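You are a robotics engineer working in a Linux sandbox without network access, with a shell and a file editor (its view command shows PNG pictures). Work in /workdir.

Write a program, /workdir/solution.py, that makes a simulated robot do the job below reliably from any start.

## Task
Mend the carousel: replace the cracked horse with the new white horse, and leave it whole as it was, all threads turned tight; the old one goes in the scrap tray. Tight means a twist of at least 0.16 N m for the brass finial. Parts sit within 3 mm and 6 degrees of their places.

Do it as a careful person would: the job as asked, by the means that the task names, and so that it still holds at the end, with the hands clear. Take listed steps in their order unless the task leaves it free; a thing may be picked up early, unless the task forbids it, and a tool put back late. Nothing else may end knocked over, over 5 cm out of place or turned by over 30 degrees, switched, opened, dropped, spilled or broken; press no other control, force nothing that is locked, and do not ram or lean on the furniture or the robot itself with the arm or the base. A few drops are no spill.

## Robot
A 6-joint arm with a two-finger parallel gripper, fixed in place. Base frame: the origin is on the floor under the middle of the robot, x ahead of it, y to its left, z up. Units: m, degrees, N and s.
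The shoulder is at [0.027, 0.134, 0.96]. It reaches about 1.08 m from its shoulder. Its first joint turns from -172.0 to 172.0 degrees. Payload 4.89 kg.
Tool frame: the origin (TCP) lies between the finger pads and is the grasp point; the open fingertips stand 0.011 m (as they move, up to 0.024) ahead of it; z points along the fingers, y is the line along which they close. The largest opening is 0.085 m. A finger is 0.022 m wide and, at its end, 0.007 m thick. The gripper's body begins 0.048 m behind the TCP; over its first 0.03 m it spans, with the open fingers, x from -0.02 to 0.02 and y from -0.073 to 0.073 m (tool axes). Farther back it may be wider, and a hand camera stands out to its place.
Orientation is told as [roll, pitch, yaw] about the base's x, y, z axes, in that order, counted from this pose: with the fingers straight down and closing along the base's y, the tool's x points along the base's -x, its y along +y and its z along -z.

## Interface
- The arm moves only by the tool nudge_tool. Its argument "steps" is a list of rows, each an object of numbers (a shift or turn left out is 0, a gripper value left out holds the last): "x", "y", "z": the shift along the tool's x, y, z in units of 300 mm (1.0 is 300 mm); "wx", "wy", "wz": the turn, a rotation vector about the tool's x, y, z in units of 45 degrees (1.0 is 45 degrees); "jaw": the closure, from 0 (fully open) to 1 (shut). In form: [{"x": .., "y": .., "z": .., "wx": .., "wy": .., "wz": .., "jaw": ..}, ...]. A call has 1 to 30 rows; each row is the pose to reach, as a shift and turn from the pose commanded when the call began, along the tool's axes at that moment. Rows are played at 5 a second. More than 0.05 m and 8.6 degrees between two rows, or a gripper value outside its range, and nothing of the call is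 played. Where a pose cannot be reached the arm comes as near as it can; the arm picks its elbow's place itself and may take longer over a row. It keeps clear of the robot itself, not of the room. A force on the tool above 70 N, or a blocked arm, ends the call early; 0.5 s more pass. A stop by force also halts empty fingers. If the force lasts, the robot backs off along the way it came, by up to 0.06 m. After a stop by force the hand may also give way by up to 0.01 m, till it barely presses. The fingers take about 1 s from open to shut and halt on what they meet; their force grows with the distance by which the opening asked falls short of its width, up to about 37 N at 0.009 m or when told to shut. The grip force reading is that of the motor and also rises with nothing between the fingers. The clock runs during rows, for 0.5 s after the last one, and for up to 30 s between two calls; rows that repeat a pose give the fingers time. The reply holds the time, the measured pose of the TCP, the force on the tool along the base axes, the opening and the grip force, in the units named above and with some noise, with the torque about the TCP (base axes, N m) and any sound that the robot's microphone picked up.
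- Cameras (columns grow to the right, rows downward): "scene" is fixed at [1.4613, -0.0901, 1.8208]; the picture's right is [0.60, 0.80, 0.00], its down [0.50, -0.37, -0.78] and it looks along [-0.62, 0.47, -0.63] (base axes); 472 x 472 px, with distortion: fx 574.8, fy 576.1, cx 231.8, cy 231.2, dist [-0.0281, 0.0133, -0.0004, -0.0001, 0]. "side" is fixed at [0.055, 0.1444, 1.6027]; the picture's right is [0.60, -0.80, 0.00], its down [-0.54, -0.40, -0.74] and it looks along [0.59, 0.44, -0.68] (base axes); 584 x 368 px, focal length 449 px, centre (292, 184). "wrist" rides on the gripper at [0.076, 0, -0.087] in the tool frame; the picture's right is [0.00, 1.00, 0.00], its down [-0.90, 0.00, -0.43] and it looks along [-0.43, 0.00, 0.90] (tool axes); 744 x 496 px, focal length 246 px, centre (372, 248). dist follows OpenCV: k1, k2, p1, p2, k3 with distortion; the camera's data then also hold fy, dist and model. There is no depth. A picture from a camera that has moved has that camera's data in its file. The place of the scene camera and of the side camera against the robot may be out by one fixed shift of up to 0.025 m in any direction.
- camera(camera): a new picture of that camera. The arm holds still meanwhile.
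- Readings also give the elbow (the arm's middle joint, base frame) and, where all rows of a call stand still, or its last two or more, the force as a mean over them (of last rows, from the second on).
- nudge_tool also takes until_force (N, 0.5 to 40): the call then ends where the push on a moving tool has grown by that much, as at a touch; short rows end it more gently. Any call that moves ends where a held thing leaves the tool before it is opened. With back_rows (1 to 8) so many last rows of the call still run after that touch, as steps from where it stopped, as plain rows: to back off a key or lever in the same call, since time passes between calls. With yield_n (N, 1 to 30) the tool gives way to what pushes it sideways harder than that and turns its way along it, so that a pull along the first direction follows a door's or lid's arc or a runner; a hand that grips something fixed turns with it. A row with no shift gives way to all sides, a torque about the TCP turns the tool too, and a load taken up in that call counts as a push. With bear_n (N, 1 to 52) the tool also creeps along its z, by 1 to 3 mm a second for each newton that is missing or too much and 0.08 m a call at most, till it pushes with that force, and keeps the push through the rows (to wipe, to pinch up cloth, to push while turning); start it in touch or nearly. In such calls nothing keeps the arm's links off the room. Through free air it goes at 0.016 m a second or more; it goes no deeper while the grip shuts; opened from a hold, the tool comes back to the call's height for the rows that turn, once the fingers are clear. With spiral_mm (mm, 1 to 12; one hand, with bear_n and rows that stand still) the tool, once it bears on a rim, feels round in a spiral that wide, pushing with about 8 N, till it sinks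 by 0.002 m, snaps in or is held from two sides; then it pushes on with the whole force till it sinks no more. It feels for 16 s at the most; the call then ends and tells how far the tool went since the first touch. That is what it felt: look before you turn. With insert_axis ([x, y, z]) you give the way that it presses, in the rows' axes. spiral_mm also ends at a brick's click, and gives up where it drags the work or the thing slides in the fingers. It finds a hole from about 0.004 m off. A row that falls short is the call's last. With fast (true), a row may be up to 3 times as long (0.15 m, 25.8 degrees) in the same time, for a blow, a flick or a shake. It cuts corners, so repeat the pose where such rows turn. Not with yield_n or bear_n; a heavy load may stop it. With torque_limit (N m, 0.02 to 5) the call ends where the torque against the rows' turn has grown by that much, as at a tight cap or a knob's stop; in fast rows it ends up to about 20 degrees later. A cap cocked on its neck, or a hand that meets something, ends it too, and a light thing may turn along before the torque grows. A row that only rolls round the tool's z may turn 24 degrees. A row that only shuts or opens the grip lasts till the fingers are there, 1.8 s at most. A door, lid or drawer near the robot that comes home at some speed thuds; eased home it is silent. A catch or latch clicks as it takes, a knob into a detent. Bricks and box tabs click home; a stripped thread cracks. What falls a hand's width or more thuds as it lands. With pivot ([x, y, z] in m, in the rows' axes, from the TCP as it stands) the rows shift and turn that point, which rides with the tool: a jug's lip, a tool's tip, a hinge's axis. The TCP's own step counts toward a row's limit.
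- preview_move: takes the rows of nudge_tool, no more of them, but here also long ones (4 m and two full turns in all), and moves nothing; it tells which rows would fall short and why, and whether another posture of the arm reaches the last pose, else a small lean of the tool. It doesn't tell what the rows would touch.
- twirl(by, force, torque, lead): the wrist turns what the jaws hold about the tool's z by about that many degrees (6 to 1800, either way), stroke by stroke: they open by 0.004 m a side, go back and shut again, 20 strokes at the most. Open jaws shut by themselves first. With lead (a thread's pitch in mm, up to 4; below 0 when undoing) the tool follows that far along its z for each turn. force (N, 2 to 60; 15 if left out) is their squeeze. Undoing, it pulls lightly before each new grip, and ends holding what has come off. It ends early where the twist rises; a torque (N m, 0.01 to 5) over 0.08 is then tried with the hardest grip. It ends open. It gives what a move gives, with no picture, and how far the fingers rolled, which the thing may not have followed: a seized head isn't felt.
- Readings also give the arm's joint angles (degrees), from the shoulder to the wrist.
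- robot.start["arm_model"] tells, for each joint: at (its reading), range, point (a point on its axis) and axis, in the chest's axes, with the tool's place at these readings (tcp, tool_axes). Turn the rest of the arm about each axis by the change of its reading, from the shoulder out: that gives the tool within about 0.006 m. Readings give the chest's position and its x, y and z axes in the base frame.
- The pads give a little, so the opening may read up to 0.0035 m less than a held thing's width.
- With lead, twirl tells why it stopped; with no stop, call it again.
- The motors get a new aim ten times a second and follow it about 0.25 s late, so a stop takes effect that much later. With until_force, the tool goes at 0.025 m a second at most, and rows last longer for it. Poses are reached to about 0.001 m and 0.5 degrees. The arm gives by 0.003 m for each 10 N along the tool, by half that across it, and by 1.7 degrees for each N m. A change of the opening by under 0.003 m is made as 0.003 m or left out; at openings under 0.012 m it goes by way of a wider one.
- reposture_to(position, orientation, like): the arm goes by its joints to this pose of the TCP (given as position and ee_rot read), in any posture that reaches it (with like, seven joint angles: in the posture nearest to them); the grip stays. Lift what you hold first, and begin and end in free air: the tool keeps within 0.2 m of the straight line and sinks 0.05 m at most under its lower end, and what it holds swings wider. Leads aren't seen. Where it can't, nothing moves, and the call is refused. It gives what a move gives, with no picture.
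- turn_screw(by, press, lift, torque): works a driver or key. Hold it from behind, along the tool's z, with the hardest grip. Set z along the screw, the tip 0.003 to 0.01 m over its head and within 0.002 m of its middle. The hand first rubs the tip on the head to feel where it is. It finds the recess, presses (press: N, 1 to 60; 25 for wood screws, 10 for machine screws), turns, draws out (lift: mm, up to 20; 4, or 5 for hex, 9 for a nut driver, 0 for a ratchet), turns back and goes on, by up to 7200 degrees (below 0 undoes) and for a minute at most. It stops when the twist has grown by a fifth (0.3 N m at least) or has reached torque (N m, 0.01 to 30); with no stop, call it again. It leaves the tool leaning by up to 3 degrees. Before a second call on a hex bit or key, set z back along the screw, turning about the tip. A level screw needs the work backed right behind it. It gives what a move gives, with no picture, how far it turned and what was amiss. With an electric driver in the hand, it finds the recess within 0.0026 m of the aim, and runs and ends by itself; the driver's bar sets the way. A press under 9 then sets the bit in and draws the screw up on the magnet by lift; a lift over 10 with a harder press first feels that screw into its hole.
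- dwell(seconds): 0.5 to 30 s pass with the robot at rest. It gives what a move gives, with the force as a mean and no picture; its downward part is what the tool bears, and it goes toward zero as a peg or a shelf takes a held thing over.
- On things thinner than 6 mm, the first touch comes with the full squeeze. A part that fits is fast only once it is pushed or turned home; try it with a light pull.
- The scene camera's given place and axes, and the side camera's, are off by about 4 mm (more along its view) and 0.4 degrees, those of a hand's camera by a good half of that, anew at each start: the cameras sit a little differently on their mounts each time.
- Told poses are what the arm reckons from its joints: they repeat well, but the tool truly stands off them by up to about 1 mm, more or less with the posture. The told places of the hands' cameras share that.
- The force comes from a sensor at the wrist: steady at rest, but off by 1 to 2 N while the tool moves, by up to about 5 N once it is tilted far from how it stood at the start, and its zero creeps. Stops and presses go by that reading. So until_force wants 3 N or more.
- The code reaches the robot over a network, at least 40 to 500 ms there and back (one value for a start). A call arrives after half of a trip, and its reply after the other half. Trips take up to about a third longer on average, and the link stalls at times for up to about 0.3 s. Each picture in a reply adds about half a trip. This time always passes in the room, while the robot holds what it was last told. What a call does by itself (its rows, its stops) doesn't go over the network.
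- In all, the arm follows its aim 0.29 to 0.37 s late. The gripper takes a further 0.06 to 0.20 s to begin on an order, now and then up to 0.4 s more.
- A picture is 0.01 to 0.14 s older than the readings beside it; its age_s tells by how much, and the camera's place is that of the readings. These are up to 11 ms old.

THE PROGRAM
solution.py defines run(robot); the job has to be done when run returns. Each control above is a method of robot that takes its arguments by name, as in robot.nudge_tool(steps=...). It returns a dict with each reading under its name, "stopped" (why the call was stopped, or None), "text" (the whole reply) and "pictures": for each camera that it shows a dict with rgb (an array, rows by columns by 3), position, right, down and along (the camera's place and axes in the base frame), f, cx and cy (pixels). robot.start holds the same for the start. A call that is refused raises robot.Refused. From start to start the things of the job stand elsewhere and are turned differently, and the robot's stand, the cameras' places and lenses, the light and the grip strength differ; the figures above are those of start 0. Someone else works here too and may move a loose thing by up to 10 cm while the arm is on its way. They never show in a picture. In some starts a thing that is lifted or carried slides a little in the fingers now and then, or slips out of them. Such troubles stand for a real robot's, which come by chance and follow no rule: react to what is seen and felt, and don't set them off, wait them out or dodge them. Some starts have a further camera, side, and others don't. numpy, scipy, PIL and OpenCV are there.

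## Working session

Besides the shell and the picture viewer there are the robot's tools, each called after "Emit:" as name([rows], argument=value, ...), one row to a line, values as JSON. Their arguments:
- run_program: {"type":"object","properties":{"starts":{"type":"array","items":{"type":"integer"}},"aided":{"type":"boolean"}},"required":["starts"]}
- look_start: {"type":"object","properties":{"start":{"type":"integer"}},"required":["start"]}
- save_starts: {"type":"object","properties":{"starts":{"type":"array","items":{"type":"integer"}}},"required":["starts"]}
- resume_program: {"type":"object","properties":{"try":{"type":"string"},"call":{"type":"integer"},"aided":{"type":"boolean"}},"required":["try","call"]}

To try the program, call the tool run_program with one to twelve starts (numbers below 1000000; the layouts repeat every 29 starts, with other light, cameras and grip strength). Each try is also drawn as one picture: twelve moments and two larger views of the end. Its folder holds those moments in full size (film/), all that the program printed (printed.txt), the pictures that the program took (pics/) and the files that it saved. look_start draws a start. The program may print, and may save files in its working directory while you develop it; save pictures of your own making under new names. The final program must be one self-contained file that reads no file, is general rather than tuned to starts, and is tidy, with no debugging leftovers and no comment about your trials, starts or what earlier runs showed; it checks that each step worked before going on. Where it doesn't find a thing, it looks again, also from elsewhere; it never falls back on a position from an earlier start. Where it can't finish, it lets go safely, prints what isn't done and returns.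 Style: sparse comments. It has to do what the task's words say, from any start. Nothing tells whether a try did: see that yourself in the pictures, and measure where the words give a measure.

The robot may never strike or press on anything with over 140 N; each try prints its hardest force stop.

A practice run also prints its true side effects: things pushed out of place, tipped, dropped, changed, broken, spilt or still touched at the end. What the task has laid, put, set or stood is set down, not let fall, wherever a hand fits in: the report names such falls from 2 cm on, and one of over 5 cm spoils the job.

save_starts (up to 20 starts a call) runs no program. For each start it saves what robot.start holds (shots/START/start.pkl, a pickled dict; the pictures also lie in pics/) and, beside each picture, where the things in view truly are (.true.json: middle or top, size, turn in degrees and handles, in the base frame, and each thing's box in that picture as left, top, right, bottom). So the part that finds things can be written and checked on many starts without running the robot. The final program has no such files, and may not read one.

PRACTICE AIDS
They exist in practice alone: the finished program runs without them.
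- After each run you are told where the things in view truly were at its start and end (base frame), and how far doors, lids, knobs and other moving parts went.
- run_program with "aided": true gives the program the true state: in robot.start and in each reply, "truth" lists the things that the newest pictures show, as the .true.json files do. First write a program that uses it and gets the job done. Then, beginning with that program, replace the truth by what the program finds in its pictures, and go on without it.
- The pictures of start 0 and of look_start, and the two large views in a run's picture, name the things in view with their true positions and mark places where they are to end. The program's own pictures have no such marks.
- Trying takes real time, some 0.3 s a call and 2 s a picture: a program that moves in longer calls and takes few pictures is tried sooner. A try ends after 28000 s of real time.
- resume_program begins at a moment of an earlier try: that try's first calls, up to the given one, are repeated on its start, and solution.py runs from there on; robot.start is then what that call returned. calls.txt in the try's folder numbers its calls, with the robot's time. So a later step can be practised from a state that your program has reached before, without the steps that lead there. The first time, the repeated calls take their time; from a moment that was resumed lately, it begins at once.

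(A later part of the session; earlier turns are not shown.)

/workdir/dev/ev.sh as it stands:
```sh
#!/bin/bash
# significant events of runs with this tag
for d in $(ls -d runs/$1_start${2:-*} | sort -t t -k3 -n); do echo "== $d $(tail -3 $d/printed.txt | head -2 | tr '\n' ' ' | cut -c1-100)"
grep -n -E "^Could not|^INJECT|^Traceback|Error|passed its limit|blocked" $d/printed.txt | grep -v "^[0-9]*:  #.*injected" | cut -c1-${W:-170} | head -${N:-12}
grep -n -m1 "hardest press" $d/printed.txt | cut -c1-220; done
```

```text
------------------------------------------------------------------------------------------------------------------------------------------------------------------------------------------------------------------------------------------------------------------------------------------------------------------------------------------------------------------------------------------------------------------------------------------------------------------------------------------------------------------------------------------------------------------------------------------------------------------------------------------------------------------------------------------------------------------------------------------------------------------------------------------------------------------------------------------------------------------------------------------------------------------------------------

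start 13: the program ran to its end; ended at 533 s after 252 calls; force stops 0; side effects: none; picture: runs/020_start13/film.png
truly, at the start (base frame, m): carousel base middle [0.448, 0.727, 0.899], turned -7.0 degrees; white horse middle [0.651, 0.511, 0.855], turned -18.0 degrees; white horse middle [0.498, 0.721, 0.891], turned 83.0 degrees; white horse middle [0.399, 0.732, 0.891], turned -97.0 degrees; striped canopy middle [0.448, 0.727, 0.961], turned -7.0 degrees; brass finial middle [0.448, 0.727, 1.004], turned -7.0 degrees; cracked horse middle [0.443, 0.677, 0.891], turned -7.0 degrees; scrap tray top [0.255, 0.565, 0.804], turned 0.0 degrees
truly, at the end (base frame, m): carousel base middle [0.449, 0.727, 0.899], turned -7.0 degrees; white horse middle [0.444, 0.677, 0.891], turned -7.0 degrees; white horse middle [0.499, 0.721, 0.891], turned 83.0 degrees; white horse middle [0.399, 0.732, 0.891], turned -97.0 degrees; striped canopy middle [0.449, 0.727, 0.961], turned -7.0 degrees; brass finial middle [0.449, 0.727, 1.004], turned -176.0 degrees; cracked horse middle [0.253, 0.578, 0.811], turned -166.0 degrees; scrap tray top [0.255, 0.565, 0.804], turned 0.0 degrees; scrap tray middle [0.255, 0.565, 0.817], turned 0.0 degrees
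truly, parts that move: top wrapping sideboard drawer slides from 0 (shut) to 308 (open) mm: 0 at the start, 0 to 0 on the way, 0 at the end; right wrapping sideboard door turns from 0 (shut) to 108 (open) degrees: 0 at the start, 0 to 0 on the way, 0 at the end; middle wrapping sideboard drawer slides from 0 (shut) to 308 (open) mm: 0 at the start, 0 to 0 on the way, 0 at the end
] [0.0, 0.1, -152.5] F[-0.7, -0.3, 0.3] T0.00 w0.0343 g0 q6 -155  
  #242 503.8 screw_on.regrip.jaws [0.4505, 0.7274, 1.0138] [-0.1, 0.2, -152.5] F[-0.02, 1.07, 0.75] T0.02 w0.0252 g15 q6 -155  
  #243 505.8 screw_on.roll [0.4506, 0.7263, 1.0135] [-0.1, 0.1, 169.1] F[-1.0, -0.7, 0.3] T-0.06 w0.0252 g16 q6 -117 stopped in row 7: the torque grew by the amount asked 
  #244 507.3 screw_on.regrip.jaws [0.4506, 0.7263, 1.0135] [-0.1, 0.1, 169.4] F[-0.96, -0.6, 0.13] T0.00 w0.0343 g0 q6 -117  
  #245 509.3 screw_on.regrip.roll [0.4506, 0.7263, 1.0137] [-0.4, 0.1, 89.9] F[-1.5, -0.2, -0.4] T0.00 w0.0343 g0 q6 -37  
  #246 510.7 screw_on.regrip.settle.go [0.4499, 0.7271, 1.0136] [0.0, -0.3, 90.0] F[-1.3, 0.5, 0.1] T0.00 w0.0343 g0 q6 -38  
  #247 512.0 screw_on.regrip.settle.go [0.4499, 0.7272, 1.0137] [0.0, -0.3, 90.0] F[-1.3, 0.5, -0.2] T0.00 w0.0343 g0 q6 -38  
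  #248 513.6 screw_on.regrip.jaws [0.4496, 0.7272, 1.0137] [0.4, 0.1, 90.0] F[-1.39, 0.33, -0.38] T0.01 w0.0247 g40 q6 -38  
  #249 526.5 screw_on.twirl [0.4497, 0.7275, 1.0139] [0.2, 0.0, 80.4] F[-0.54, -0.64, 0.14] T0.00 w0.0377 g0 q6 -28 the twist at the wrist rose to the torque asked for ['fingers rolled: 8.0', 'strokes: 2']
  #250 527.9 screw_on.release.jaws [0.4497, 0.7275, 1.0139] [0.2, 0.0, 80.4] F[-0.57, -0.66, 0.13] T0.00 w0.0536 g0 q6 -28  
  #251 529.6 screw_on.release.go [0.4497, 0.7274, 1.0441] [0.2, 0.0, 80.4] F[-0.5, 0.3, -0.6] T-0.01 w0.0536 g0 q6 -28  
  #252 532.6 finish.travel.go [0.3937, 0.621, 1.1695] [-0.1, 0.1, 81.8] F[-0.25, -0.02, -0.34] T-0.01 w0.0536 g0 q6 -31  
The carousel is mended.
CPU 11
------------------------------------------------------------------------------------------------------------------------------------------------------------------------------------------------------------------------------------------------------------------------------------------------------------------------------------------------------------------------------------------------------------------------------------------------------------------------------------------------------------------------------------------------------------------------------------------------------------------------------------------------------------------------------------------------------------------------------------------------------------------------------------------------------------------------------------------------------------------------------------------------------------------------------------

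start 22: the program ran to its end; ended at 443 s after 247 calls; force stops 0; side effects: none; picture: runs/020_start22/film.png
truly, at the start (base frame, m): carousel base middle [0.614, 0.634, 0.899], turned -37.0 degrees; white horse middle [0.81, 0.533, 0.855], turned 18.0 degrees; white horse middle [0.654, 0.604, 0.891], turned 53.0 degrees; white horse middle [0.643, 0.674, 0.891], turned 143.0 degrees; white horse middle [0.574, 0.663, 0.891], turned -127.0 degrees; striped canopy middle [0.614, 0.634, 0.961], turned -37.0 degrees; brass finial middle [0.614, 0.634, 1.004], turned -37.0 degrees; cracked horse middle [0.584, 0.593, 0.891], turned -37.0 degrees; scrap tray top [0.405, 0.565, 0.804], turned 0.0 degrees; scrap tray middle [0.405, 0.565, 0.817], turned 0.0 degrees; tissue box middle [0.149, 0.629, 0.836], turned 18.0 degrees
truly, at the end (base frame, m): carousel base middle [0.614, 0.634, 0.899], turned -37.0 degrees; white horse middle [0.585, 0.593, 0.891], turned -37.0 degrees; white horse middle [0.654, 0.604, 0.891], turned 53.0 degrees; white horse middle [0.644, 0.674, 0.891], turned 143.0 degrees; striped canopy middle [0.614, 0.633, 0.961], turned -38.0 degrees; brass finial middle [0.614, 0.634, 1.004], turned 151.0 degrees; cracked horse middle [0.396, 0.564, 0.811], turned -97.0 degrees; scrap tray top [0.405, 0.565, 0.804], turned 0.0 degrees; scrap tray middle [0.405, 0.565, 0.817], turned 0.0 degrees
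truly, parts that move: top wrapping sideboard drawer slides from 0 (shut) to 308 (open) mm: 0 at the start, 0 to 0 on the way, 0 at the end; middle wrapping sideboard drawer slides from 0 (shut) to 308 (open) mm: 0 at the start, 0 to 0 on the way, 0 at the end
] [0.1, 0.2, -36.7] F[-3.1, 0.8, 0.3] T0.03 w0.0252 g12 q6 76  
  #237 414.9 screw_on.regrip.jaws [0.6148, 0.6332, 1.0144] [0.1, 0.2, -36.2] F[-1.06, -0.11, 0.14] T0.00 w0.0337 g0 q6 76  
  #238 417.7 screw_on.regrip.roll [0.6146, 0.6331, 1.0149] [0.1, -0.2, -160.3] F[-0.6, -0.7, -0.2] T0.00 w0.0340 g0 q6 -160  
  #239 419.0 screw_on.regrip.jaws [0.6145, 0.6336, 1.015] [-0.1, -0.2, -160.3] F[-0.79, 0.2, 0.53] T0.01 w0.0252 g12 q6 -160  
  #240 421.2 screw_on.roll [0.6145, 0.6332, 1.0148] [0.0, -0.1, 148.0] F[-0.2, -0.4, 0.5] T-0.08 w0.0245 g11 q6 -108 stopped in row 7: the torque grew by the amount asked 
  #241 422.5 screw_on.regrip.jaws [0.6145, 0.6333, 1.0148] [0.0, -0.1, 148.1] F[-0.55, -0.36, 0.41] T0.02 w0.0344 g0 q6 -108  
  #242 423.9 screw_on.regrip.roll [0.6145, 0.6333, 1.015] [-0.1, -0.1, 89.9] F[-1.0, -0.7, 0.3] T0.01 w0.0344 g0 q6 -50  
  #243 425.2 screw_on.regrip.jaws [0.6142, 0.6333, 1.0152] [-0.1, -0.2, 89.9] F[-1.89, -0.69, 0.58] T0.00 w0.0248 g31 q6 -50  
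  #244 437.7 screw_on.twirl [0.6142, 0.6334, 1.0153] [-0.1, -0.2, 76.1] F[-0.76, -0.39, 0.29] T0.01 w0.0380 g0 q6 -36 the twist at the wrist rose to the torque asked for ['fingers rolled: 8.0', 'strokes: 2']
  #245 438.8 screw_on.release.jaws [0.6142, 0.6334, 1.0152] [-0.1, -0.2, 76.1] F[-0.74, -0.39, 0.28] T0.01 w0.0540 g0 q6 -36  
  #246 440.1 screw_on.release.go [0.6143, 0.6336, 1.0452] [-0.1, -0.2, 76.1] F[-0.4, -0.2, -0.2] T0.01 w0.0540 g0 q6 -36  
  #247 442.8 finish.travel.go [0.5359, 0.5421, 1.1701] [0.0, -0.1, 69.0] F[-0.98, -0.79, 0.25] T0.01 w0.0540 g0 q6 -31  
The carousel is mended.
CPU 12
------------------------------------------------------------------------------------------------------------------------------------------------------------------------------------------------------------------------------------------------------------------------------------------------------------------------------------------------------------------------------------------------------------------------------------------------------------------------------------------------------------------------------------------------------------------------------------------------------------------------------------------------------------------------------------------------------------------------------------------------------------------------------------------------------------------------------------------------------------------------------------------------------------------------------------

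start 6: the program ran to its end; ended at 575 s after 286 calls; force stops 0; side effects: none; picture: runs/020_start6/film.png
truly, at the start (base frame, m): carousel base middle [0.56, 0.669, 0.899], turned 21.0 degrees; white horse middle [0.628, 0.486, 0.855], turned 3.0 degrees; white horse middle [0.607, 0.688, 0.891], turned 111.0 degrees; white horse middle [0.541, 0.715, 0.891], turned -159.0 degrees; white horse middle [0.514, 0.65, 0.891], turned -69.0 degrees; striped canopy middle [0.56, 0.669, 0.961], turned 21.0 degrees; brass finial middle [0.56, 0.669, 1.004], turned 21.0 degrees; cracked horse middle [0.579, 0.622, 0.891], turned 21.0 degrees; scrap tray top [0.355, 0.565, 0.804], turned 0.0 degrees
truly, at the end (base frame, m): carousel base middle [0.56, 0.668, 0.899], turned 21.0 degrees; white horse middle [0.579, 0.622, 0.891], turned 21.0 degrees; white horse middle [0.606, 0.687, 0.891], turned 111.0 degrees; white horse middle [0.541, 0.714, 0.891], turned -159.0 degrees; white horse middle [0.514, 0.649, 0.891], turned -69.0 degrees; striped canopy middle [0.56, 0.668, 0.961], turned 21.0 degrees; brass finial middle [0.56, 0.668, 1.004], turned -173.0 degrees; cracked horse middle [0.356, 0.573, 0.811], turned 163.0 degrees; scrap tray top [0.355, 0.565, 0.804], turned 0.0 degrees; scrap tray middle [0.355, 0.565, 0.817], turned 0.0 degrees; wooden block middle [0.627, 0.486, 0.808], turned 3.0 degrees
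truly, parts that move: top wrapping sideboard drawer slides from 0 (shut) to 308 (open) mm: 0 at the start, 0 to 0 on the way, 0 at the end; right wrapping sideboard door turns from 0 (shut) to 108 (open) degrees: 0 at the start, 0 to 0 on the way, 0 at the end
1, -156.0] F[-0.2, -0.5, 0.6] T-0.01 w0.0344 g0 q6 -160  
  #276 547.9 screw_on.regrip.settle.go [0.5596, 0.6671, 1.0149] [0.1, 0.1, -156.0] F[-0.4, -0.4, 0.5] T0.00 w0.0344 g0 q6 -160  
  #277 549.0 screw_on.regrip.settle.go [0.5594, 0.6685, 1.014] [0.1, 0.1, -156.0] F[-0.5, -0.8, 0.2] T-0.01 w0.0344 g0 q6 -160  
  #278 550.4 screw_on.regrip.jaws [0.5596, 0.6682, 1.0142] [0.2, 0.1, -156.0] F[-0.13, -0.95, 0.48] T0.00 w0.0253 g10 q6 -160  
  #279 552.9 screw_on.roll [0.5597, 0.6682, 1.014] [0.0, 0.0, 154.4] F[-0.1, -0.7, 0.5] T-0.02 w0.0248 g10 q6 -110 stopped in row 7: the torque grew by the amount asked 
  #280 554.1 screw_on.regrip.jaws [0.5597, 0.6682, 1.014] [0.0, 0.0, 154.4] F[-0.28, -0.61, 0.33] T-0.01 w0.0344 g0 q6 -110  
  #281 555.7 screw_on.regrip.roll [0.5598, 0.6682, 1.0141] [-0.1, 0.1, 89.9] F[-0.9, -0.7, 0.5] T-0.01 w0.0344 g0 q6 -46  
  #282 557.2 screw_on.regrip.jaws [0.5597, 0.6682, 1.0141] [-0.1, 0.1, 90.0] F[-0.88, -0.63, 0.45] T-0.01 w0.0253 g33 q6 -46  
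  #283 569.5 screw_on.twirl [0.5597, 0.6682, 1.0142] [-0.1, 0.1, 79.5] F[-0.19, -0.66, 0.45] T0.00 w0.0381 g0 q6 -36 the twist at the wrist rose to the torque asked for ['fingers rolled: 1.0', 'strokes: 2']
  #284 570.9 screw_on.release.jaws [0.5597, 0.6682, 1.0142] [-0.1, 0.1, 79.5] F[-0.23, -0.67, 0.45] T-0.01 w0.0541 g0 q6 -36  
  #285 572.2 screw_on.release.go [0.5599, 0.6684, 1.0444] [-0.1, 0.0, 79.5] F[-0.1, -0.3, 0.0] T-0.02 w0.0541 g0 q6 -36  
  #286 575.0 finish.travel.go [0.488, 0.5718, 1.1694] [-0.1, -0.2, 73.2] F[-0.23, -0.83, 0.52] T-0.01 w0.0541 g0 q6 -31  
The carousel is mended.
CPU 22
------------------------------------------------------------------------------------------------------------------------------------------------------------------------------------------------------------------------------------------------------------------------------------------------------------------------------------------------------------------------------------------------------------------------------------------------------------------------------------------------------------------------------------------------------------------------------------------------------------------------------------------------------------------------------------------------------------------------------------------------------------------------------------------------------------------------------------------------------------------------------------------------------------------------------------

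start 0: the program ran to its end; ended at 485 s after 252 calls; force stops 0; side effects: none; picture: runs/020_start0/film.png
truly, at the start (base frame, m): carousel base middle [0.573, 0.685, 0.899], turned -23.0 degrees; white horse middle [0.722, 0.509, 0.855], turned -32.0 degrees; white horse middle [0.619, 0.666, 0.891], turned 67.0 degrees; white horse middle [0.592, 0.731, 0.891], turned 157.0 degrees; white horse middle [0.526, 0.704, 0.891], turned -113.0 degrees; striped canopy middle [0.573, 0.685, 0.961], turned -23.0 degrees; brass finial middle [0.573, 0.685, 1.004], turned -23.0 degrees; cracked horse middle [0.554, 0.639, 0.891], turned -23.0 degrees; scrap tray top [0.355, 0.565, 0.804], turned 0.0 degrees
truly, at the end (base frame, m): carousel base middle [0.573, 0.685, 0.899], turned -23.0 degrees; white horse middle [0.554, 0.639, 0.891], turned -24.0 degrees; white horse middle [0.619, 0.666, 0.891], turned 67.0 degrees; white horse middle [0.592, 0.732, 0.891], turned 157.0 degrees; white horse middle [0.527, 0.704, 0.891], turned -113.0 degrees; striped canopy middle [0.573, 0.685, 0.961], turned -23.0 degrees; brass finial middle [0.573, 0.685, 1.004], turned 157.0 degrees; cracked horse middle [0.342, 0.552, 0.811], turned 178.0 degrees; scrap tray top [0.355, 0.565, 0.804], turned 0.0 degrees; scrap tray middle [0.355, 0.565, 0.817], turned 0.0 degrees; wooden block middle [0.722, 0.51, 0.808], turned -32.0 degrees
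truly, parts that move: top wrapping sideboard drawer slides from 0 (shut) to 308 (open) mm: 0 at the start, 0 to 0 on the way, 0 at the end; right wrapping sideboard door turns from 0 (shut) to 108 (open) degrees: 0 at the start, 0 to 0 on the way, 0 at the end; middle wrapping sideboard drawer slides from 0 (shut) to 308 (open) mm: 0 at the start, 0 to 0 on the way, 0 at the end
6] [-0.1, 0.0, -31.8] F[-2.1, 0.4, -0.9] T0.03 w0.0248 g11 q6 76  
  #242 457.4 screw_on.regrip.jaws [0.5733, 0.6852, 1.0146] [0.0, 0.0, -31.6] F[-0.23, -0.83, -0.9] T-0.01 w0.0340 g0 q6 76  
  #243 460.3 screw_on.regrip.roll [0.5733, 0.685, 1.0146] [0.1, -0.1, -155.6] F[0.7, -0.9, -0.9] T0.01 w0.0343 g0 q6 -160  
  #244 461.4 screw_on.regrip.jaws [0.573, 0.6856, 1.0146] [0.0, 0.0, -155.6] F[0.28, 0.84, -0.79] T0.02 w0.0248 g12 q6 -160  
  #245 463.5 screw_on.roll [0.573, 0.6852, 1.0146] [0.0, -0.1, 154.3] F[-0.1, -1.0, -0.5] T-0.02 w0.0248 g12 q6 -110 stopped in row 8: the torque grew by the amount asked 
  #246 465.0 screw_on.regrip.jaws [0.5731, 0.6852, 1.0146] [0.0, -0.1, 154.4] F[0.21, -1.03, -0.86] T0.01 w0.0343 g0 q6 -110  
  #247 466.5 screw_on.regrip.roll [0.5732, 0.6853, 1.0145] [0.0, -0.1, 89.9] F[0.1, -0.8, -0.6] T-0.01 w0.0343 g0 q6 -46  
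  #248 467.8 screw_on.regrip.jaws [0.5726, 0.6853, 1.0145] [0.0, -0.1, 89.9] F[-0.88, -0.81, -0.72] T0.00 w0.0252 g37 q6 -46  
  #249 479.9 screw_on.twirl [0.5726, 0.6853, 1.0145] [0.0, -0.1, 82.8] F[0.81, -0.93, -0.67] T0.01 w0.0379 g0 q6 -39 the twist at the wrist rose to the torque asked for ['fingers rolled: 0.0', 'strokes: 2']
  #250 481.2 screw_on.release.jaws [0.5726, 0.6853, 1.0145] [0.0, -0.1, 82.8] F[0.84, -0.93, -0.66] T0.01 w0.0540 g0 q6 -39  
  #251 482.4 screw_on.release.go [0.5724, 0.6847, 1.0443] [-1.5, -2.8, 82.9] F[0.8, -1.1, -0.8] T0.01 w0.0540 g0 q6 -39  
  #252 485.2 finish.travel.go [0.5014, 0.5895, 1.1698] [-0.1, 0.0, 73.4] F[0.18, -1.17, -0.78] T-0.01 w0.0540 g0 q6 -31  
The carousel is mended.
CPU 15
------------------------------------------------------------------------------------------------------------------------------------------------------------------------------------------------------------------------------------------------------------------------------------------------------------------------------------------------------------------------------------------------------------------------------------------------------------------------------------------------------------------------------------------------------------------------------------------------------------------------------------------------------------------------------------------------------------------------------------------------------------------------------------------------------------------------------------------------------------------------------------------------------------------------------------

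start 8: the program ran to its end; ended at 516 s after 244 calls; force stops 0; side effects: none; picture: runs/020_start8/film.png
truly, at the start (base frame, m): carousel base middle [0.514, 0.636, 0.899], turned -19.0 degrees; white horse middle [0.69, 0.474, 0.855], turned -3.0 degrees; white horse middle [0.561, 0.621, 0.891], turned 71.0 degrees; white horse middle [0.528, 0.684, 0.891], turned 161.0 degrees; white horse middle [0.466, 0.651, 0.891], turned -109.0 degrees; striped canopy middle [0.514, 0.636, 0.961], turned -19.0 degrees; brass finial middle [0.514, 0.636, 1.004], turned -19.0 degrees; cracked horse middle [0.499, 0.589, 0.891], turned -19.0 degrees; scrap tray top [0.305, 0.515, 0.804], turned 0.0 degrees; tissue box middle [0.049, 0.579, 0.836], turned 18.0 degrees; scrap tray middle [0.305, 0.515, 0.817], turned 0.0 degrees
truly, at the end (base frame, m): carousel base middle [0.514, 0.636, 0.899], turned -19.0 degrees; white horse middle [0.499, 0.589, 0.891], turned -17.0 degrees; white horse middle [0.561, 0.621, 0.891], turned 71.0 degrees; white horse middle [0.528, 0.684, 0.891], turned 161.0 degrees; white horse middle [0.466, 0.651, 0.891], turned -109.0 degrees; striped canopy middle [0.513, 0.637, 0.961], turned -79.0 degrees; brass finial middle [0.514, 0.636, 1.004], turned 170.0 degrees; cracked horse middle [0.301, 0.523, 0.811], turned -158.0 degrees; scrap tray top [0.305, 0.516, 0.804], turned 0.0 degrees; scrap tray middle [0.305, 0.516, 0.817], turned 0.0 degrees; wooden block middle [0.688, 0.474, 0.808], turned -3.0 degrees
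truly, parts that move: top wrapping sideboard drawer slides from 0 (shut) to 308 (open) mm: 0 at the start, 0 to 0 on the way, 0 at the end; right wrapping sideboard door turns from 0 (shut) to 108 (open) degrees: 0 at the start, 0 to 0 on the way, 0 at the end; middle wrapping sideboard drawer slides from 0 (shut) to 308 (open) mm: 0 at the start, 0 to 0 on the way, 0 at the end
7, 1.0153] [0.0, -0.1, -31.2] F[0.26, -0.59, -0.59] T0.00 w0.0340 g0 q6 76  
  #234 487.3 screw_on.regrip.roll [0.514, 0.6369, 1.0151] [0.1, 0.0, -155.3] F[-0.1, -0.1, -0.9] T0.00 w0.0344 g0 q6 -160  
  #235 488.6 screw_on.regrip.jaws [0.514, 0.6368, 1.0151] [0.1, 0.0, -155.4] F[-0.27, -0.74, -0.96] T0.01 w0.0252 g11 q6 -160  
  #236 490.8 screw_on.roll [0.5141, 0.6368, 1.015] [0.0, -0.1, 159.5] F[0.4, -0.6, -0.2] T-0.03 w0.0252 g12 q6 -115 stopped in row 7: the torque grew by the amount asked 
  #237 492.1 screw_on.regrip.jaws [0.5141, 0.6368, 1.015] [0.0, -0.1, 159.6] F[0.41, -0.33, -0.33] T0.00 w0.0344 g0 q6 -115  
  #238 493.8 screw_on.regrip.roll [0.514, 0.6366, 1.0153] [0.1, -0.2, 89.9] F[0.2, -0.5, -0.7] T0.01 w0.0344 g0 q6 -45  
  #239 495.1 screw_on.regrip.settle.go [0.514, 0.6366, 1.0152] [0.1, -0.2, 90.0] F[0.1, -0.4, -0.4] T0.00 w0.0344 g0 q6 -45  
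  #240 496.6 screw_on.regrip.jaws [0.5139, 0.6368, 1.0141] [0.0, 0.3, 90.0] F[0.26, 0.13, -0.08] T0.00 w0.0252 g36 q6 -45  
  #241 509.9 screw_on.twirl [0.514, 0.6371, 1.0144] [0.0, 0.3, 65.4] F[-0.25, -0.09, -0.89] T-0.01 w0.0377 g0 q6 -21 the twist at the wrist rose to the torque asked for ['fingers rolled: 9.0', 'strokes: 2']
  #242 511.4 screw_on.release.jaws [0.514, 0.637, 1.0144] [0.0, 0.3, 65.4] F[-0.24, -0.1, -0.88] T0.00 w0.0536 g0 q6 -21  
  #243 512.9 screw_on.release.go [0.5139, 0.6368, 1.0438] [0.0, 0.3, 65.4] F[-0.3, 0.3, -0.7] T0.00 w0.0536 g0 q6 -21  
  #244 515.9 finish.travel.go [0.4436, 0.5398, 1.1701] [0.0, 0.2, 74.3] F[-0.17, -0.22, -0.26] T0.00 w0.0536 g0 q6 -31  
The carousel is mended.
CPU 12
------------------------------------------------------------------------------------------------------------------------------------------------------------------------------------------------------------------------------------------------------------------------------------------------------------------------------------------------------------------------------------------------------------------------------------------------------------------------------------------------------------------------------------------------------------------------------------------------------------------------------------------------------------------------------------------------------------------------------------------------------------------------------------------------------------------------------------------------------------------------------------------------------------------------------------

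start 11: the program ran to its end; ended at 465 s after 251 calls; force stops 0; side effects: none; picture: runs/020_start11/film.png
truly, at the start (base frame, m): carousel base middle [0.477, 0.629, 0.899], turned -10.0 degrees; white horse middle [0.655, 0.584, 0.855], turned -24.0 degrees; white horse middle [0.526, 0.622, 0.891], turned 80.0 degrees; white horse middle [0.484, 0.679, 0.891], turned 170.0 degrees; white horse middle [0.427, 0.637, 0.891], turned -100.0 degrees; striped canopy middle [0.477, 0.629, 0.961], turned -10.0 degrees; brass finial middle [0.477, 0.629, 1.004], turned -10.0 degrees; cracked horse middle [0.469, 0.58, 0.891], turned -10.0 degrees; scrap tray top [0.255, 0.615, 0.804], turned 0.0 degrees; scrap tray middle [0.255, 0.615, 0.817], turned 0.0 degrees
truly, at the end (base frame, m): carousel base middle [0.476, 0.63, 0.899], turned -10.0 degrees; white horse middle [0.469, 0.58, 0.891], turned -10.0 degrees; white horse middle [0.525, 0.622, 0.891], turned 80.0 degrees; white horse middle [0.484, 0.679, 0.891], turned 170.0 degrees; white horse middle [0.427, 0.637, 0.891], turned -100.0 degrees; striped canopy middle [0.476, 0.63, 0.961], turned -10.0 degrees; brass finial middle [0.476, 0.63, 1.004], turned 179.0 degrees; cracked horse middle [0.249, 0.609, 0.811], turned -49.0 degrees; scrap tray top [0.255, 0.615, 0.804], turned 0.0 degrees; scrap tray middle [0.255, 0.615, 0.817], turned 0.0 degrees; wooden block middle [0.654, 0.584, 0.808], turned -24.0 degrees
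truly, parts that move: top wrapping sideboard drawer slides from 0 (shut) to 308 (open) mm: 0 at the start, 0 to 0 on the way, 0 at the end; middle wrapping sideboard drawer slides from 0 (shut) to 308 (open) mm: 0 at the start, 0 to 0 on the way, 0 at the end
 -0.1, -29.9] F[0.1, -0.5, 0.1] T0.01 w0.0248 g14 q6 76  
  #241 436.2 screw_on.regrip.jaws [0.4761, 0.6293, 1.0151] [0.2, -0.1, -29.9] F[-0.08, -0.5, -0.05] T0.00 w0.0340 g0 q6 76  
  #242 439.1 screw_on.regrip.roll [0.4762, 0.6294, 1.0149] [-0.3, 0.0, -153.8] F[0.2, -0.2, -0.8] T0.01 w0.0340 g0 q6 -160  
  #243 440.4 screw_on.regrip.jaws [0.4764, 0.6292, 1.0148] [-0.2, 0.0, -153.8] F[0.21, -1.12, -0.77] T0.00 w0.0252 g14 q6 -160  
  #244 442.2 screw_on.roll [0.4762, 0.6292, 1.0147] [-0.2, 0.0, 168.4] F[-0.4, -0.3, 0.0] T-0.01 w0.0248 g14 q6 -122 stopped in row 7: the torque grew by the amount asked 
  #245 443.3 screw_on.regrip.jaws [0.4762, 0.6292, 1.0147] [-0.2, 0.0, 168.5] F[-0.35, -0.32, -0.25] T0.01 w0.0344 g0 q6 -122  
  #246 445.0 screw_on.regrip.roll [0.4762, 0.6291, 1.0146] [-0.3, -0.1, 90.1] F[-0.2, -0.6, -0.7] T0.01 w0.0344 g0 q6 -44  
  #247 446.3 screw_on.regrip.jaws [0.4763, 0.6291, 1.0147] [-0.3, -0.1, 90.1] F[0.06, -0.67, -0.34] T0.00 w0.0252 g44 q6 -44  
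  #248 459.1 screw_on.twirl [0.4763, 0.629, 1.0146] [-0.1, -0.3, 75.2] F[-0.15, -0.83, -0.78] T0.01 w0.0376 g0 q6 -29 the twist at the wrist rose to the torque asked for ['fingers rolled: 0.0', 'strokes: 2']
  #249 460.4 screw_on.release.jaws [0.4763, 0.629, 1.0146] [-0.1, -0.3, 75.2] F[-0.15, -0.84, -0.78] T0.01 w0.0536 g0 q6 -29  
  #250 461.9 screw_on.release.go [0.4761, 0.6287, 1.0446] [-0.1, -0.3, 75.2] F[-0.2, -0.8, -0.5] T0.00 w0.0536 g0 q6 -29  
  #251 464.6 finish.travel.go [0.4092, 0.5293, 1.1699] [-0.1, 0.1, 76.3] F[-0.65, -0.49, -0.29] T0.00 w0.0536 g0 q6 -32  
The carousel is mended.
CPU 12
------------------------------------------------------------------------------------------------------------------------------------------------------------------------------------------------------------------------------------------------------------------------------------------------------------------------------------------------------------------------------------------------------------------------------------------------------------------------------------------------------------------------------------------------------------------------------------------------------------------------------------------------------------------------------------------------------------------------------------------------------------------------------------------------------------------------------------------------------------------------------------------------------------------------------------

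start 2: the program ran to its end; ended at 493 s after 245 calls; force stops 0; side effects: none; picture: runs/020_start2/film.png
truly, at the start (base frame, m): carousel base middle [0.567, 0.539, 0.899], turned 7.0 degrees; white horse middle [0.73, 0.474, 0.855], turned 33.0 degrees; white horse middle [0.616, 0.546, 0.891], turned 97.0 degrees; white horse middle [0.56, 0.589, 0.891], turned -173.0 degrees; white horse middle [0.517, 0.532, 0.891], turned -83.0 degrees; striped canopy middle [0.567, 0.539, 0.961], turned 7.0 degrees; brass finial middle [0.567, 0.539, 1.004], turned 7.0 degrees; cracked horse middle [0.574, 0.49, 0.891], turned 7.0 degrees; scrap tray top [0.355, 0.515, 0.804], turned 0.0 degrees; tissue box middle [0.098, 0.579, 0.836], turned 18.0 degrees
truly, at the end (base frame, m): carousel base middle [0.567, 0.539, 0.899], turned 7.0 degrees; white horse middle [0.574, 0.489, 0.891], turned 6.0 degrees; white horse middle [0.616, 0.546, 0.891], turned 97.0 degrees; striped canopy middle [0.567, 0.538, 0.961], turned 7.0 degrees; brass finial middle [0.567, 0.539, 1.004], turned -170.0 degrees; cracked horse middle [0.351, 0.508, 0.811], turned -31.0 degrees; scrap tray top [0.355, 0.515, 0.804], turned 0.0 degrees; scrap tray middle [0.355, 0.515, 0.817], turned 0.0 degrees; wooden block middle [0.729, 0.473, 0.808], turned 33.0 degrees
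truly, parts that move: top wrapping sideboard drawer slides from 0 (shut) to 308 (open) mm: 0 at the start, 0 to 0 on the way, 0 at the end; middle wrapping sideboard drawer slides from 0 (shut) to 308 (open) mm: 0 at the start, 0 to 0 on the way, 0 at the end
6] [0.1, -0.1, -39.5] F[-0.58, -0.02, 0.39] T-0.01 w0.0339 g0 q6 76  
  #235 464.3 screw_on.regrip.roll [0.5666, 0.5393, 1.0152] [-0.2, -0.2, -163.7] F[0.2, -0.9, 0.6] T0.00 w0.0339 g0 q6 -160  
  #236 466.2 screw_on.regrip.jaws [0.5666, 0.5392, 1.0153] [-0.2, -0.2, -163.8] F[0.39, -0.92, 0.62] T0.02 w0.0248 g16 q6 -160  
  #237 468.0 screw_on.roll [0.5668, 0.5391, 1.0152] [-0.2, -0.2, 160.1] F[0.0, -0.6, 1.0] T-0.13 w0.0243 g16 q6 -124 stopped in row 6: the torque grew by the amount asked 
  #238 469.3 screw_on.regrip.jaws [0.5668, 0.5391, 1.0152] [-0.2, -0.2, 161.0] F[-0.71, -0.49, 0.82] T-0.01 w0.0339 g0 q6 -125  
  #239 470.9 screw_on.regrip.roll [0.5666, 0.5392, 1.0149] [0.2, -0.6, 90.3] F[-0.3, -0.8, 0.5] T0.00 w0.0339 g0 q6 -54  
  #240 472.1 screw_on.regrip.settle.go [0.5665, 0.5393, 1.0149] [0.0, 0.1, 89.9] F[-0.6, -0.4, 0.3] T0.00 w0.0339 g0 q6 -54  
  #241 473.8 screw_on.regrip.jaws [0.5665, 0.5393, 1.015] [0.0, 0.1, 89.9] F[-0.89, -0.46, 0.5] T0.00 w0.0253 g42 q6 -54  
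  #242 486.5 screw_on.twirl [0.5665, 0.5394, 1.015] [0.0, 0.0, 81.8] F[-0.5, -0.44, 0.88] T-0.01 w0.0381 g0 q6 -45 the twist at the wrist rose to the torque asked for ['fingers rolled: 0.0', 'strokes: 2']
  #243 488.0 screw_on.release.jaws [0.5665, 0.5394, 1.015] [0.0, 0.0, 81.8] F[-0.52, -0.43, 0.88] T-0.01 w0.0541 g0 q6 -45  
  #244 489.6 screw_on.release.go [0.5663, 0.5392, 1.0451] [0.0, 0.0, 81.8] F[-0.2, 0.0, 0.4] T-0.01 w0.0541 g0 q6 -45  
  #245 492.4 finish.travel.go [0.4846, 0.4511, 1.1702] [-0.2, 0.2, 67.0] F[-0.57, -0.52, 0.33] T-0.02 w0.0541 g0 q6 -33  
The carousel is mended.
CPU 12
------------------------------------------------------------------------------------------------------------------------------------------------------------------------------------------------------------------------------------------------------------------------------------------------------------------------------------------------------------------------------------------------------------------------------------------------------------------------------------------------------------------------------------------------------------------------------------------------------------------------------------------------------------------------------------------------------------------------------------------------------------------------------------------------------------------------------------------------------------------------------------------------------------------------------------
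```

```bash
cd /workdir && dev/ev.sh 020; grep -l "leant" runs/020_*/printed.txt; grep -h "left the tool" runs/020_*/printed.txt | cut -c1-200; grep -E "^SIGHT" runs/020_*/printed.txt | cut -c1-260
```

```text
== runs/020_start0 The carousel is mended. CPU 15 
123:Could not lay the cracked horse in the tray: stopped in row 3: the held thing left the tool; the commanded pose is now the measured one.
== runs/020_start2 The carousel is mended. CPU 12 
== runs/020_start4 The carousel is mended. CPU 12 
78:Could not take the finial off: stopped in row 5: the held thing left the tool; the commanded pose is now the measured one.
== runs/020_start6 The carousel is mended. CPU 22 
232:Could not screw the finial tight: a pose is out of reach.
== runs/020_start8 The carousel is mended. CPU 12 
== runs/020_start9 The carousel is mended. CPU 12 
== runs/020_start11 The carousel is mended. CPU 12 
== runs/020_start13 The carousel is mended. CPU 11 
== runs/020_start21 The carousel is mended. CPU 11 
== runs/020_start22 The carousel is mended. CPU 12 
  #95 171.8 scrap_old.take_old.go [0.4924, 0.6178, 0.9692] [-1.0, -34.5, 67.0] F[2.7, -3.4, -2.2] T0.35 w0.0000 g30 q6 -22 stopped in row 3: the held thing left the tool 
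Could not lay the cracked horse in the tray: stopped in row 3: the held thing left the tool; the commanded pose is now the measured one.
  #66 138.4 remove_finial.go [0.5602, 0.6406, 1.0324] [0.0, -0.2, 67.9] F[-0.3, 1.0, 0.5] T-0.02 w0.0133 g32 q6 -25 stopped in row 5: the held thing left the tool 
Could not take the finial off: stopped in row 5: the held thing left the tool; the commanded pose is now the measured one.
runs/020_start0/printed.txt:SIGHTINGS cracked horse ['v18', 'v19', 'v20'] near [497. 625. 810.] 0.74 [497. 549. 807.] lean 90 course 53 | 0.73 [497. 549. 807.] lean 90 course 53  TRUE [0.497, 0.549, 0.807] yaw 143.0 tilt 90 z [0.8, 0.815]
runs/020_start0/printed.txt:SIGHTINGS cracked horse ['v23', 'v24', 'v25'] near [355. 566. 810.] 0.77 [342. 552. 811.] lean 90 course 88 | 0.77 [342. 552. 811.] lean 90 course 88  TRUE [0.342, 0.552, 0.811] yaw 178.0 tilt 90 z [0.804, 0.819]
runs/020_start0/printed.txt:SIGHTINGS finial ['v37', 'v38', 'v39'] near [823. 470. 810.] 0.70 [822. 470. 815.] lean 1 course -118 | 0.70 [822. 470. 815.] lean 2 course -129  TRUE [0.823, 0.47, 0.815] yaw 176.0 tilt 0 z [0.8, 0.83]
runs/020_start11/printed.txt:SIGHTINGS cracked horse ['v19', 'v20', 'v21'] near [255. 615. 810.] 0.79 [248. 609. 811.] lean 90 course 40 | 0.79 [248. 609. 811.] lean 90 course 40  TRUE [0.249, 0.609, 0.811] yaw -49.0 tilt 90 z [0.804, 0.819]
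runs/020_start11/printed.txt:SIGHTINGS finial ['v35', 'v36', 'v37'] near [260. 759. 810.] 0.66 [260. 759. 816.] lean 1 course -158 | 0.66 [260. 759. 816.] lean 1 course -158  TRUE [0.26, 0.759, 0.815] yaw -170.0 tilt 0 z [0.8, 0.83]
runs/020_start13/printed.txt:SIGHTINGS cracked horse ['v19', 'v20', 'v21'] near [257. 570. 810.] 0.79 [256. 577. 811.] lean 90 course -76 | 0.79 [256. 577. 811.] lean 90 course -76  TRUE [0.253, 0.578, 0.811] yaw -166.0 tilt 90 z [0.804, 0.819]
runs/020_start13/printed.txt:SIGHTINGS finial ['v33', 'v34', 'v35'] near [746. 526. 810.] 0.67 [745. 526. 815.] lean 5 course -120 | 0.62 [745. 526. 815.] lean 5 course -127  TRUE [0.744, 0.527, 0.815] yaw -165.0 tilt 0 z [0.8, 0.83]
runs/020_start2/printed.txt:SIGHTINGS cracked horse ['v19', 'v20', 'v21'] near [355. 515. 810.] 0.80 [350. 509. 811.] lean 91 course 59 | 0.80 [350. 509. 811.] lean 90 course 59  TRUE [0.351, 0.508, 0.811] yaw -31.0 tilt 90 z [0.804, 0.819]
runs/020_start2/printed.txt:SIGHTINGS finial ['v33', 'v34', 'v35'] near [381. 669. 810.] 0.70 [381. 668. 815.] lean 3 course -109 | 0.70 [381. 669. 816.] lean 1 course -154  TRUE [0.381, 0.669, 0.815] yaw -152.0 tilt 0 z [0.8, 0.83]
runs/020_start21/printed.txt:SIGHTINGS cracked horse ['v19', 'v20', 'v21'] near [305. 565. 810.] 0.83 [300. 558. 812.] lean 90 course 54 | 0.82 [300. 558. 812.] lean 90 course 54  TRUE [0.3, 0.556, 0.811] yaw -36.0 tilt 90 z [0.804, 0.819]
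runs/020_start21/printed.txt:SIGHTINGS finial ['v33', 'v34', 'v35'] near [645. 533. 810.] 0.83 [644. 532. 815.] lean 5 course -128 | 0.83 [644. 532. 815.] lean 5 course -127  TRUE [0.644, 0.532, 0.815] yaw -115.0 tilt 0 z [0.8, 0.83]
runs/020_start22/printed.txt:SIGHTINGS cracked horse ['v19', 'v20', 'v21'] near [406. 564. 810.] 0.79 [396. 565. 811.] lean 90 course -8 | 0.79 [396. 565. 811.] lean 90 course -8  TRUE [0.396, 0.564, 0.811] yaw -97.0 tilt 90 z [0.804, 0.819]
runs/020_start22/printed.txt:SIGHTINGS finial ['v33', 'v34', 'v35'] near [564. 509. 810.] 0.73 [564. 509. 815.] lean 2 course 178 | 0.73 [564. 509. 815.] lean 2 course 176  TRUE [0.564, 0.509, 0.815] yaw 163.0 tilt 0 z [0.8, 0.83]
runs/020_start4/printed.txt:SIGHTINGS cracked horse ['v19', 'v20', 'v21'] near [356. 614. 810.] 0.79 [348. 620. 811.] lean 90 course -24 | 0.79 [348. 620. 811.] lean 90 course -24  TRUE [0.347, 0.619, 0.811] yaw -113.0 tilt 90 z [0.804, 0.819]
runs/020_start4/printed.txt:SIGHTINGS finial ['v33', 'v34', 'v35'] near [376. 772. 810.] 0.79 [376. 772. 815.] lean 1 course 157 | 0.78 [376. 772. 815.] lean 1 course 152  TRUE [0.376, 0.772, 0.815] yaw -179.0 tilt 0 z [0.8, 0.83]
runs/020_start6/printed.txt:SIGHTINGS cracked horse ['v19', 'v20', 'v21'] near [355. 564. 810.] 0.80 [356. 572. 811.] lean 90 course -107 | 0.79 [356. 572. 811.] lean 90 course -107  TRUE [0.356, 0.573, 0.811] yaw 163.0 tilt 90 z [0.804, 0.819]
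runs/020_start6/printed.txt:SIGHTINGS finial ['v33', 'v34', 'v35'] near [734. 528. 810.] 0.72 [734. 528. 815.] lean 1 course 176 | 0.72 [734. 528. 815.] lean 1 course 169  TRUE [0.735, 0.528, 0.815] yaw -139.0 tilt 0 z [0.8, 0.83]
runs/020_start6/printed.txt:SIGHTINGS finial ['v37', 'v38', 'v39'] near [769. 592. 810.] 0.72 [769. 592. 815.] lean 6 course -117 | 0.72 [769. 592. 815.] lean 6 course -119  TRUE [0.77, 0.593, 0.815] yaw -142.0 tilt 0 z [0.8, 0.83]
runs/020_start6/printed.txt:SIGHTINGS finial ['v41', 'v42', 'v43'] near [420. 739. 810.] 0.71 [419. 738. 815.] lean 1 course -154 | 0.71 [419. 738. 815.] lean 1 course -153  TRUE [0.42, 0.739, 0.815] yaw -155.0 tilt 0 z [0.8, 0.83]
runs/020_start8/printed.txt:SIGHTINGS cracked horse ['v19', 'v20', 'v21'] near [307. 516. 810.] 0.76 [303. 524. 812.] lean 90 course -68 | 0.76 [303. 524. 812.] lean 90 course -68  TRUE [0.301, 0.523, 0.811] yaw -158.0 tilt 90 z [0.804, 0.819]
runs/020_start8/printed.txt:SIGHTINGS finial ['v33', 'v34', 'v35'] near [795. 496. 810.] 0.68 [794. 496. 816.] lean 4 course -108 | 0.66 [794. 496. 816.] lean 4 course -107  TRUE [0.793, 0.496, 0.815] yaw -178.0 tilt 0 z [0.8, 0.83]
runs/020_start9/printed.txt:SIGHTINGS cracked horse ['v19', 'v20', 'v21'] near [306. 715. 810.] 0.82 [301. 723. 811.] lean 91 course -46 | 0.79 [301. 723. 811.] lean 91 course -46  TRUE [0.299, 0.722, 0.811] yaw -136.0 tilt 90 z [0.804, 0.819]
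runs/020_start9/printed.txt:SIGHTINGS finial ['v33', 'v34', 'v35'] near [307. 856. 810.] 0.77 [307. 855. 815.] lean 7 course -91 | 0.74 [307. 855. 815.] lean 4 course -120  TRUE [0.306, 0.855, 0.815] yaw -138.0 tilt 0 z [0.8, 0.83]
```

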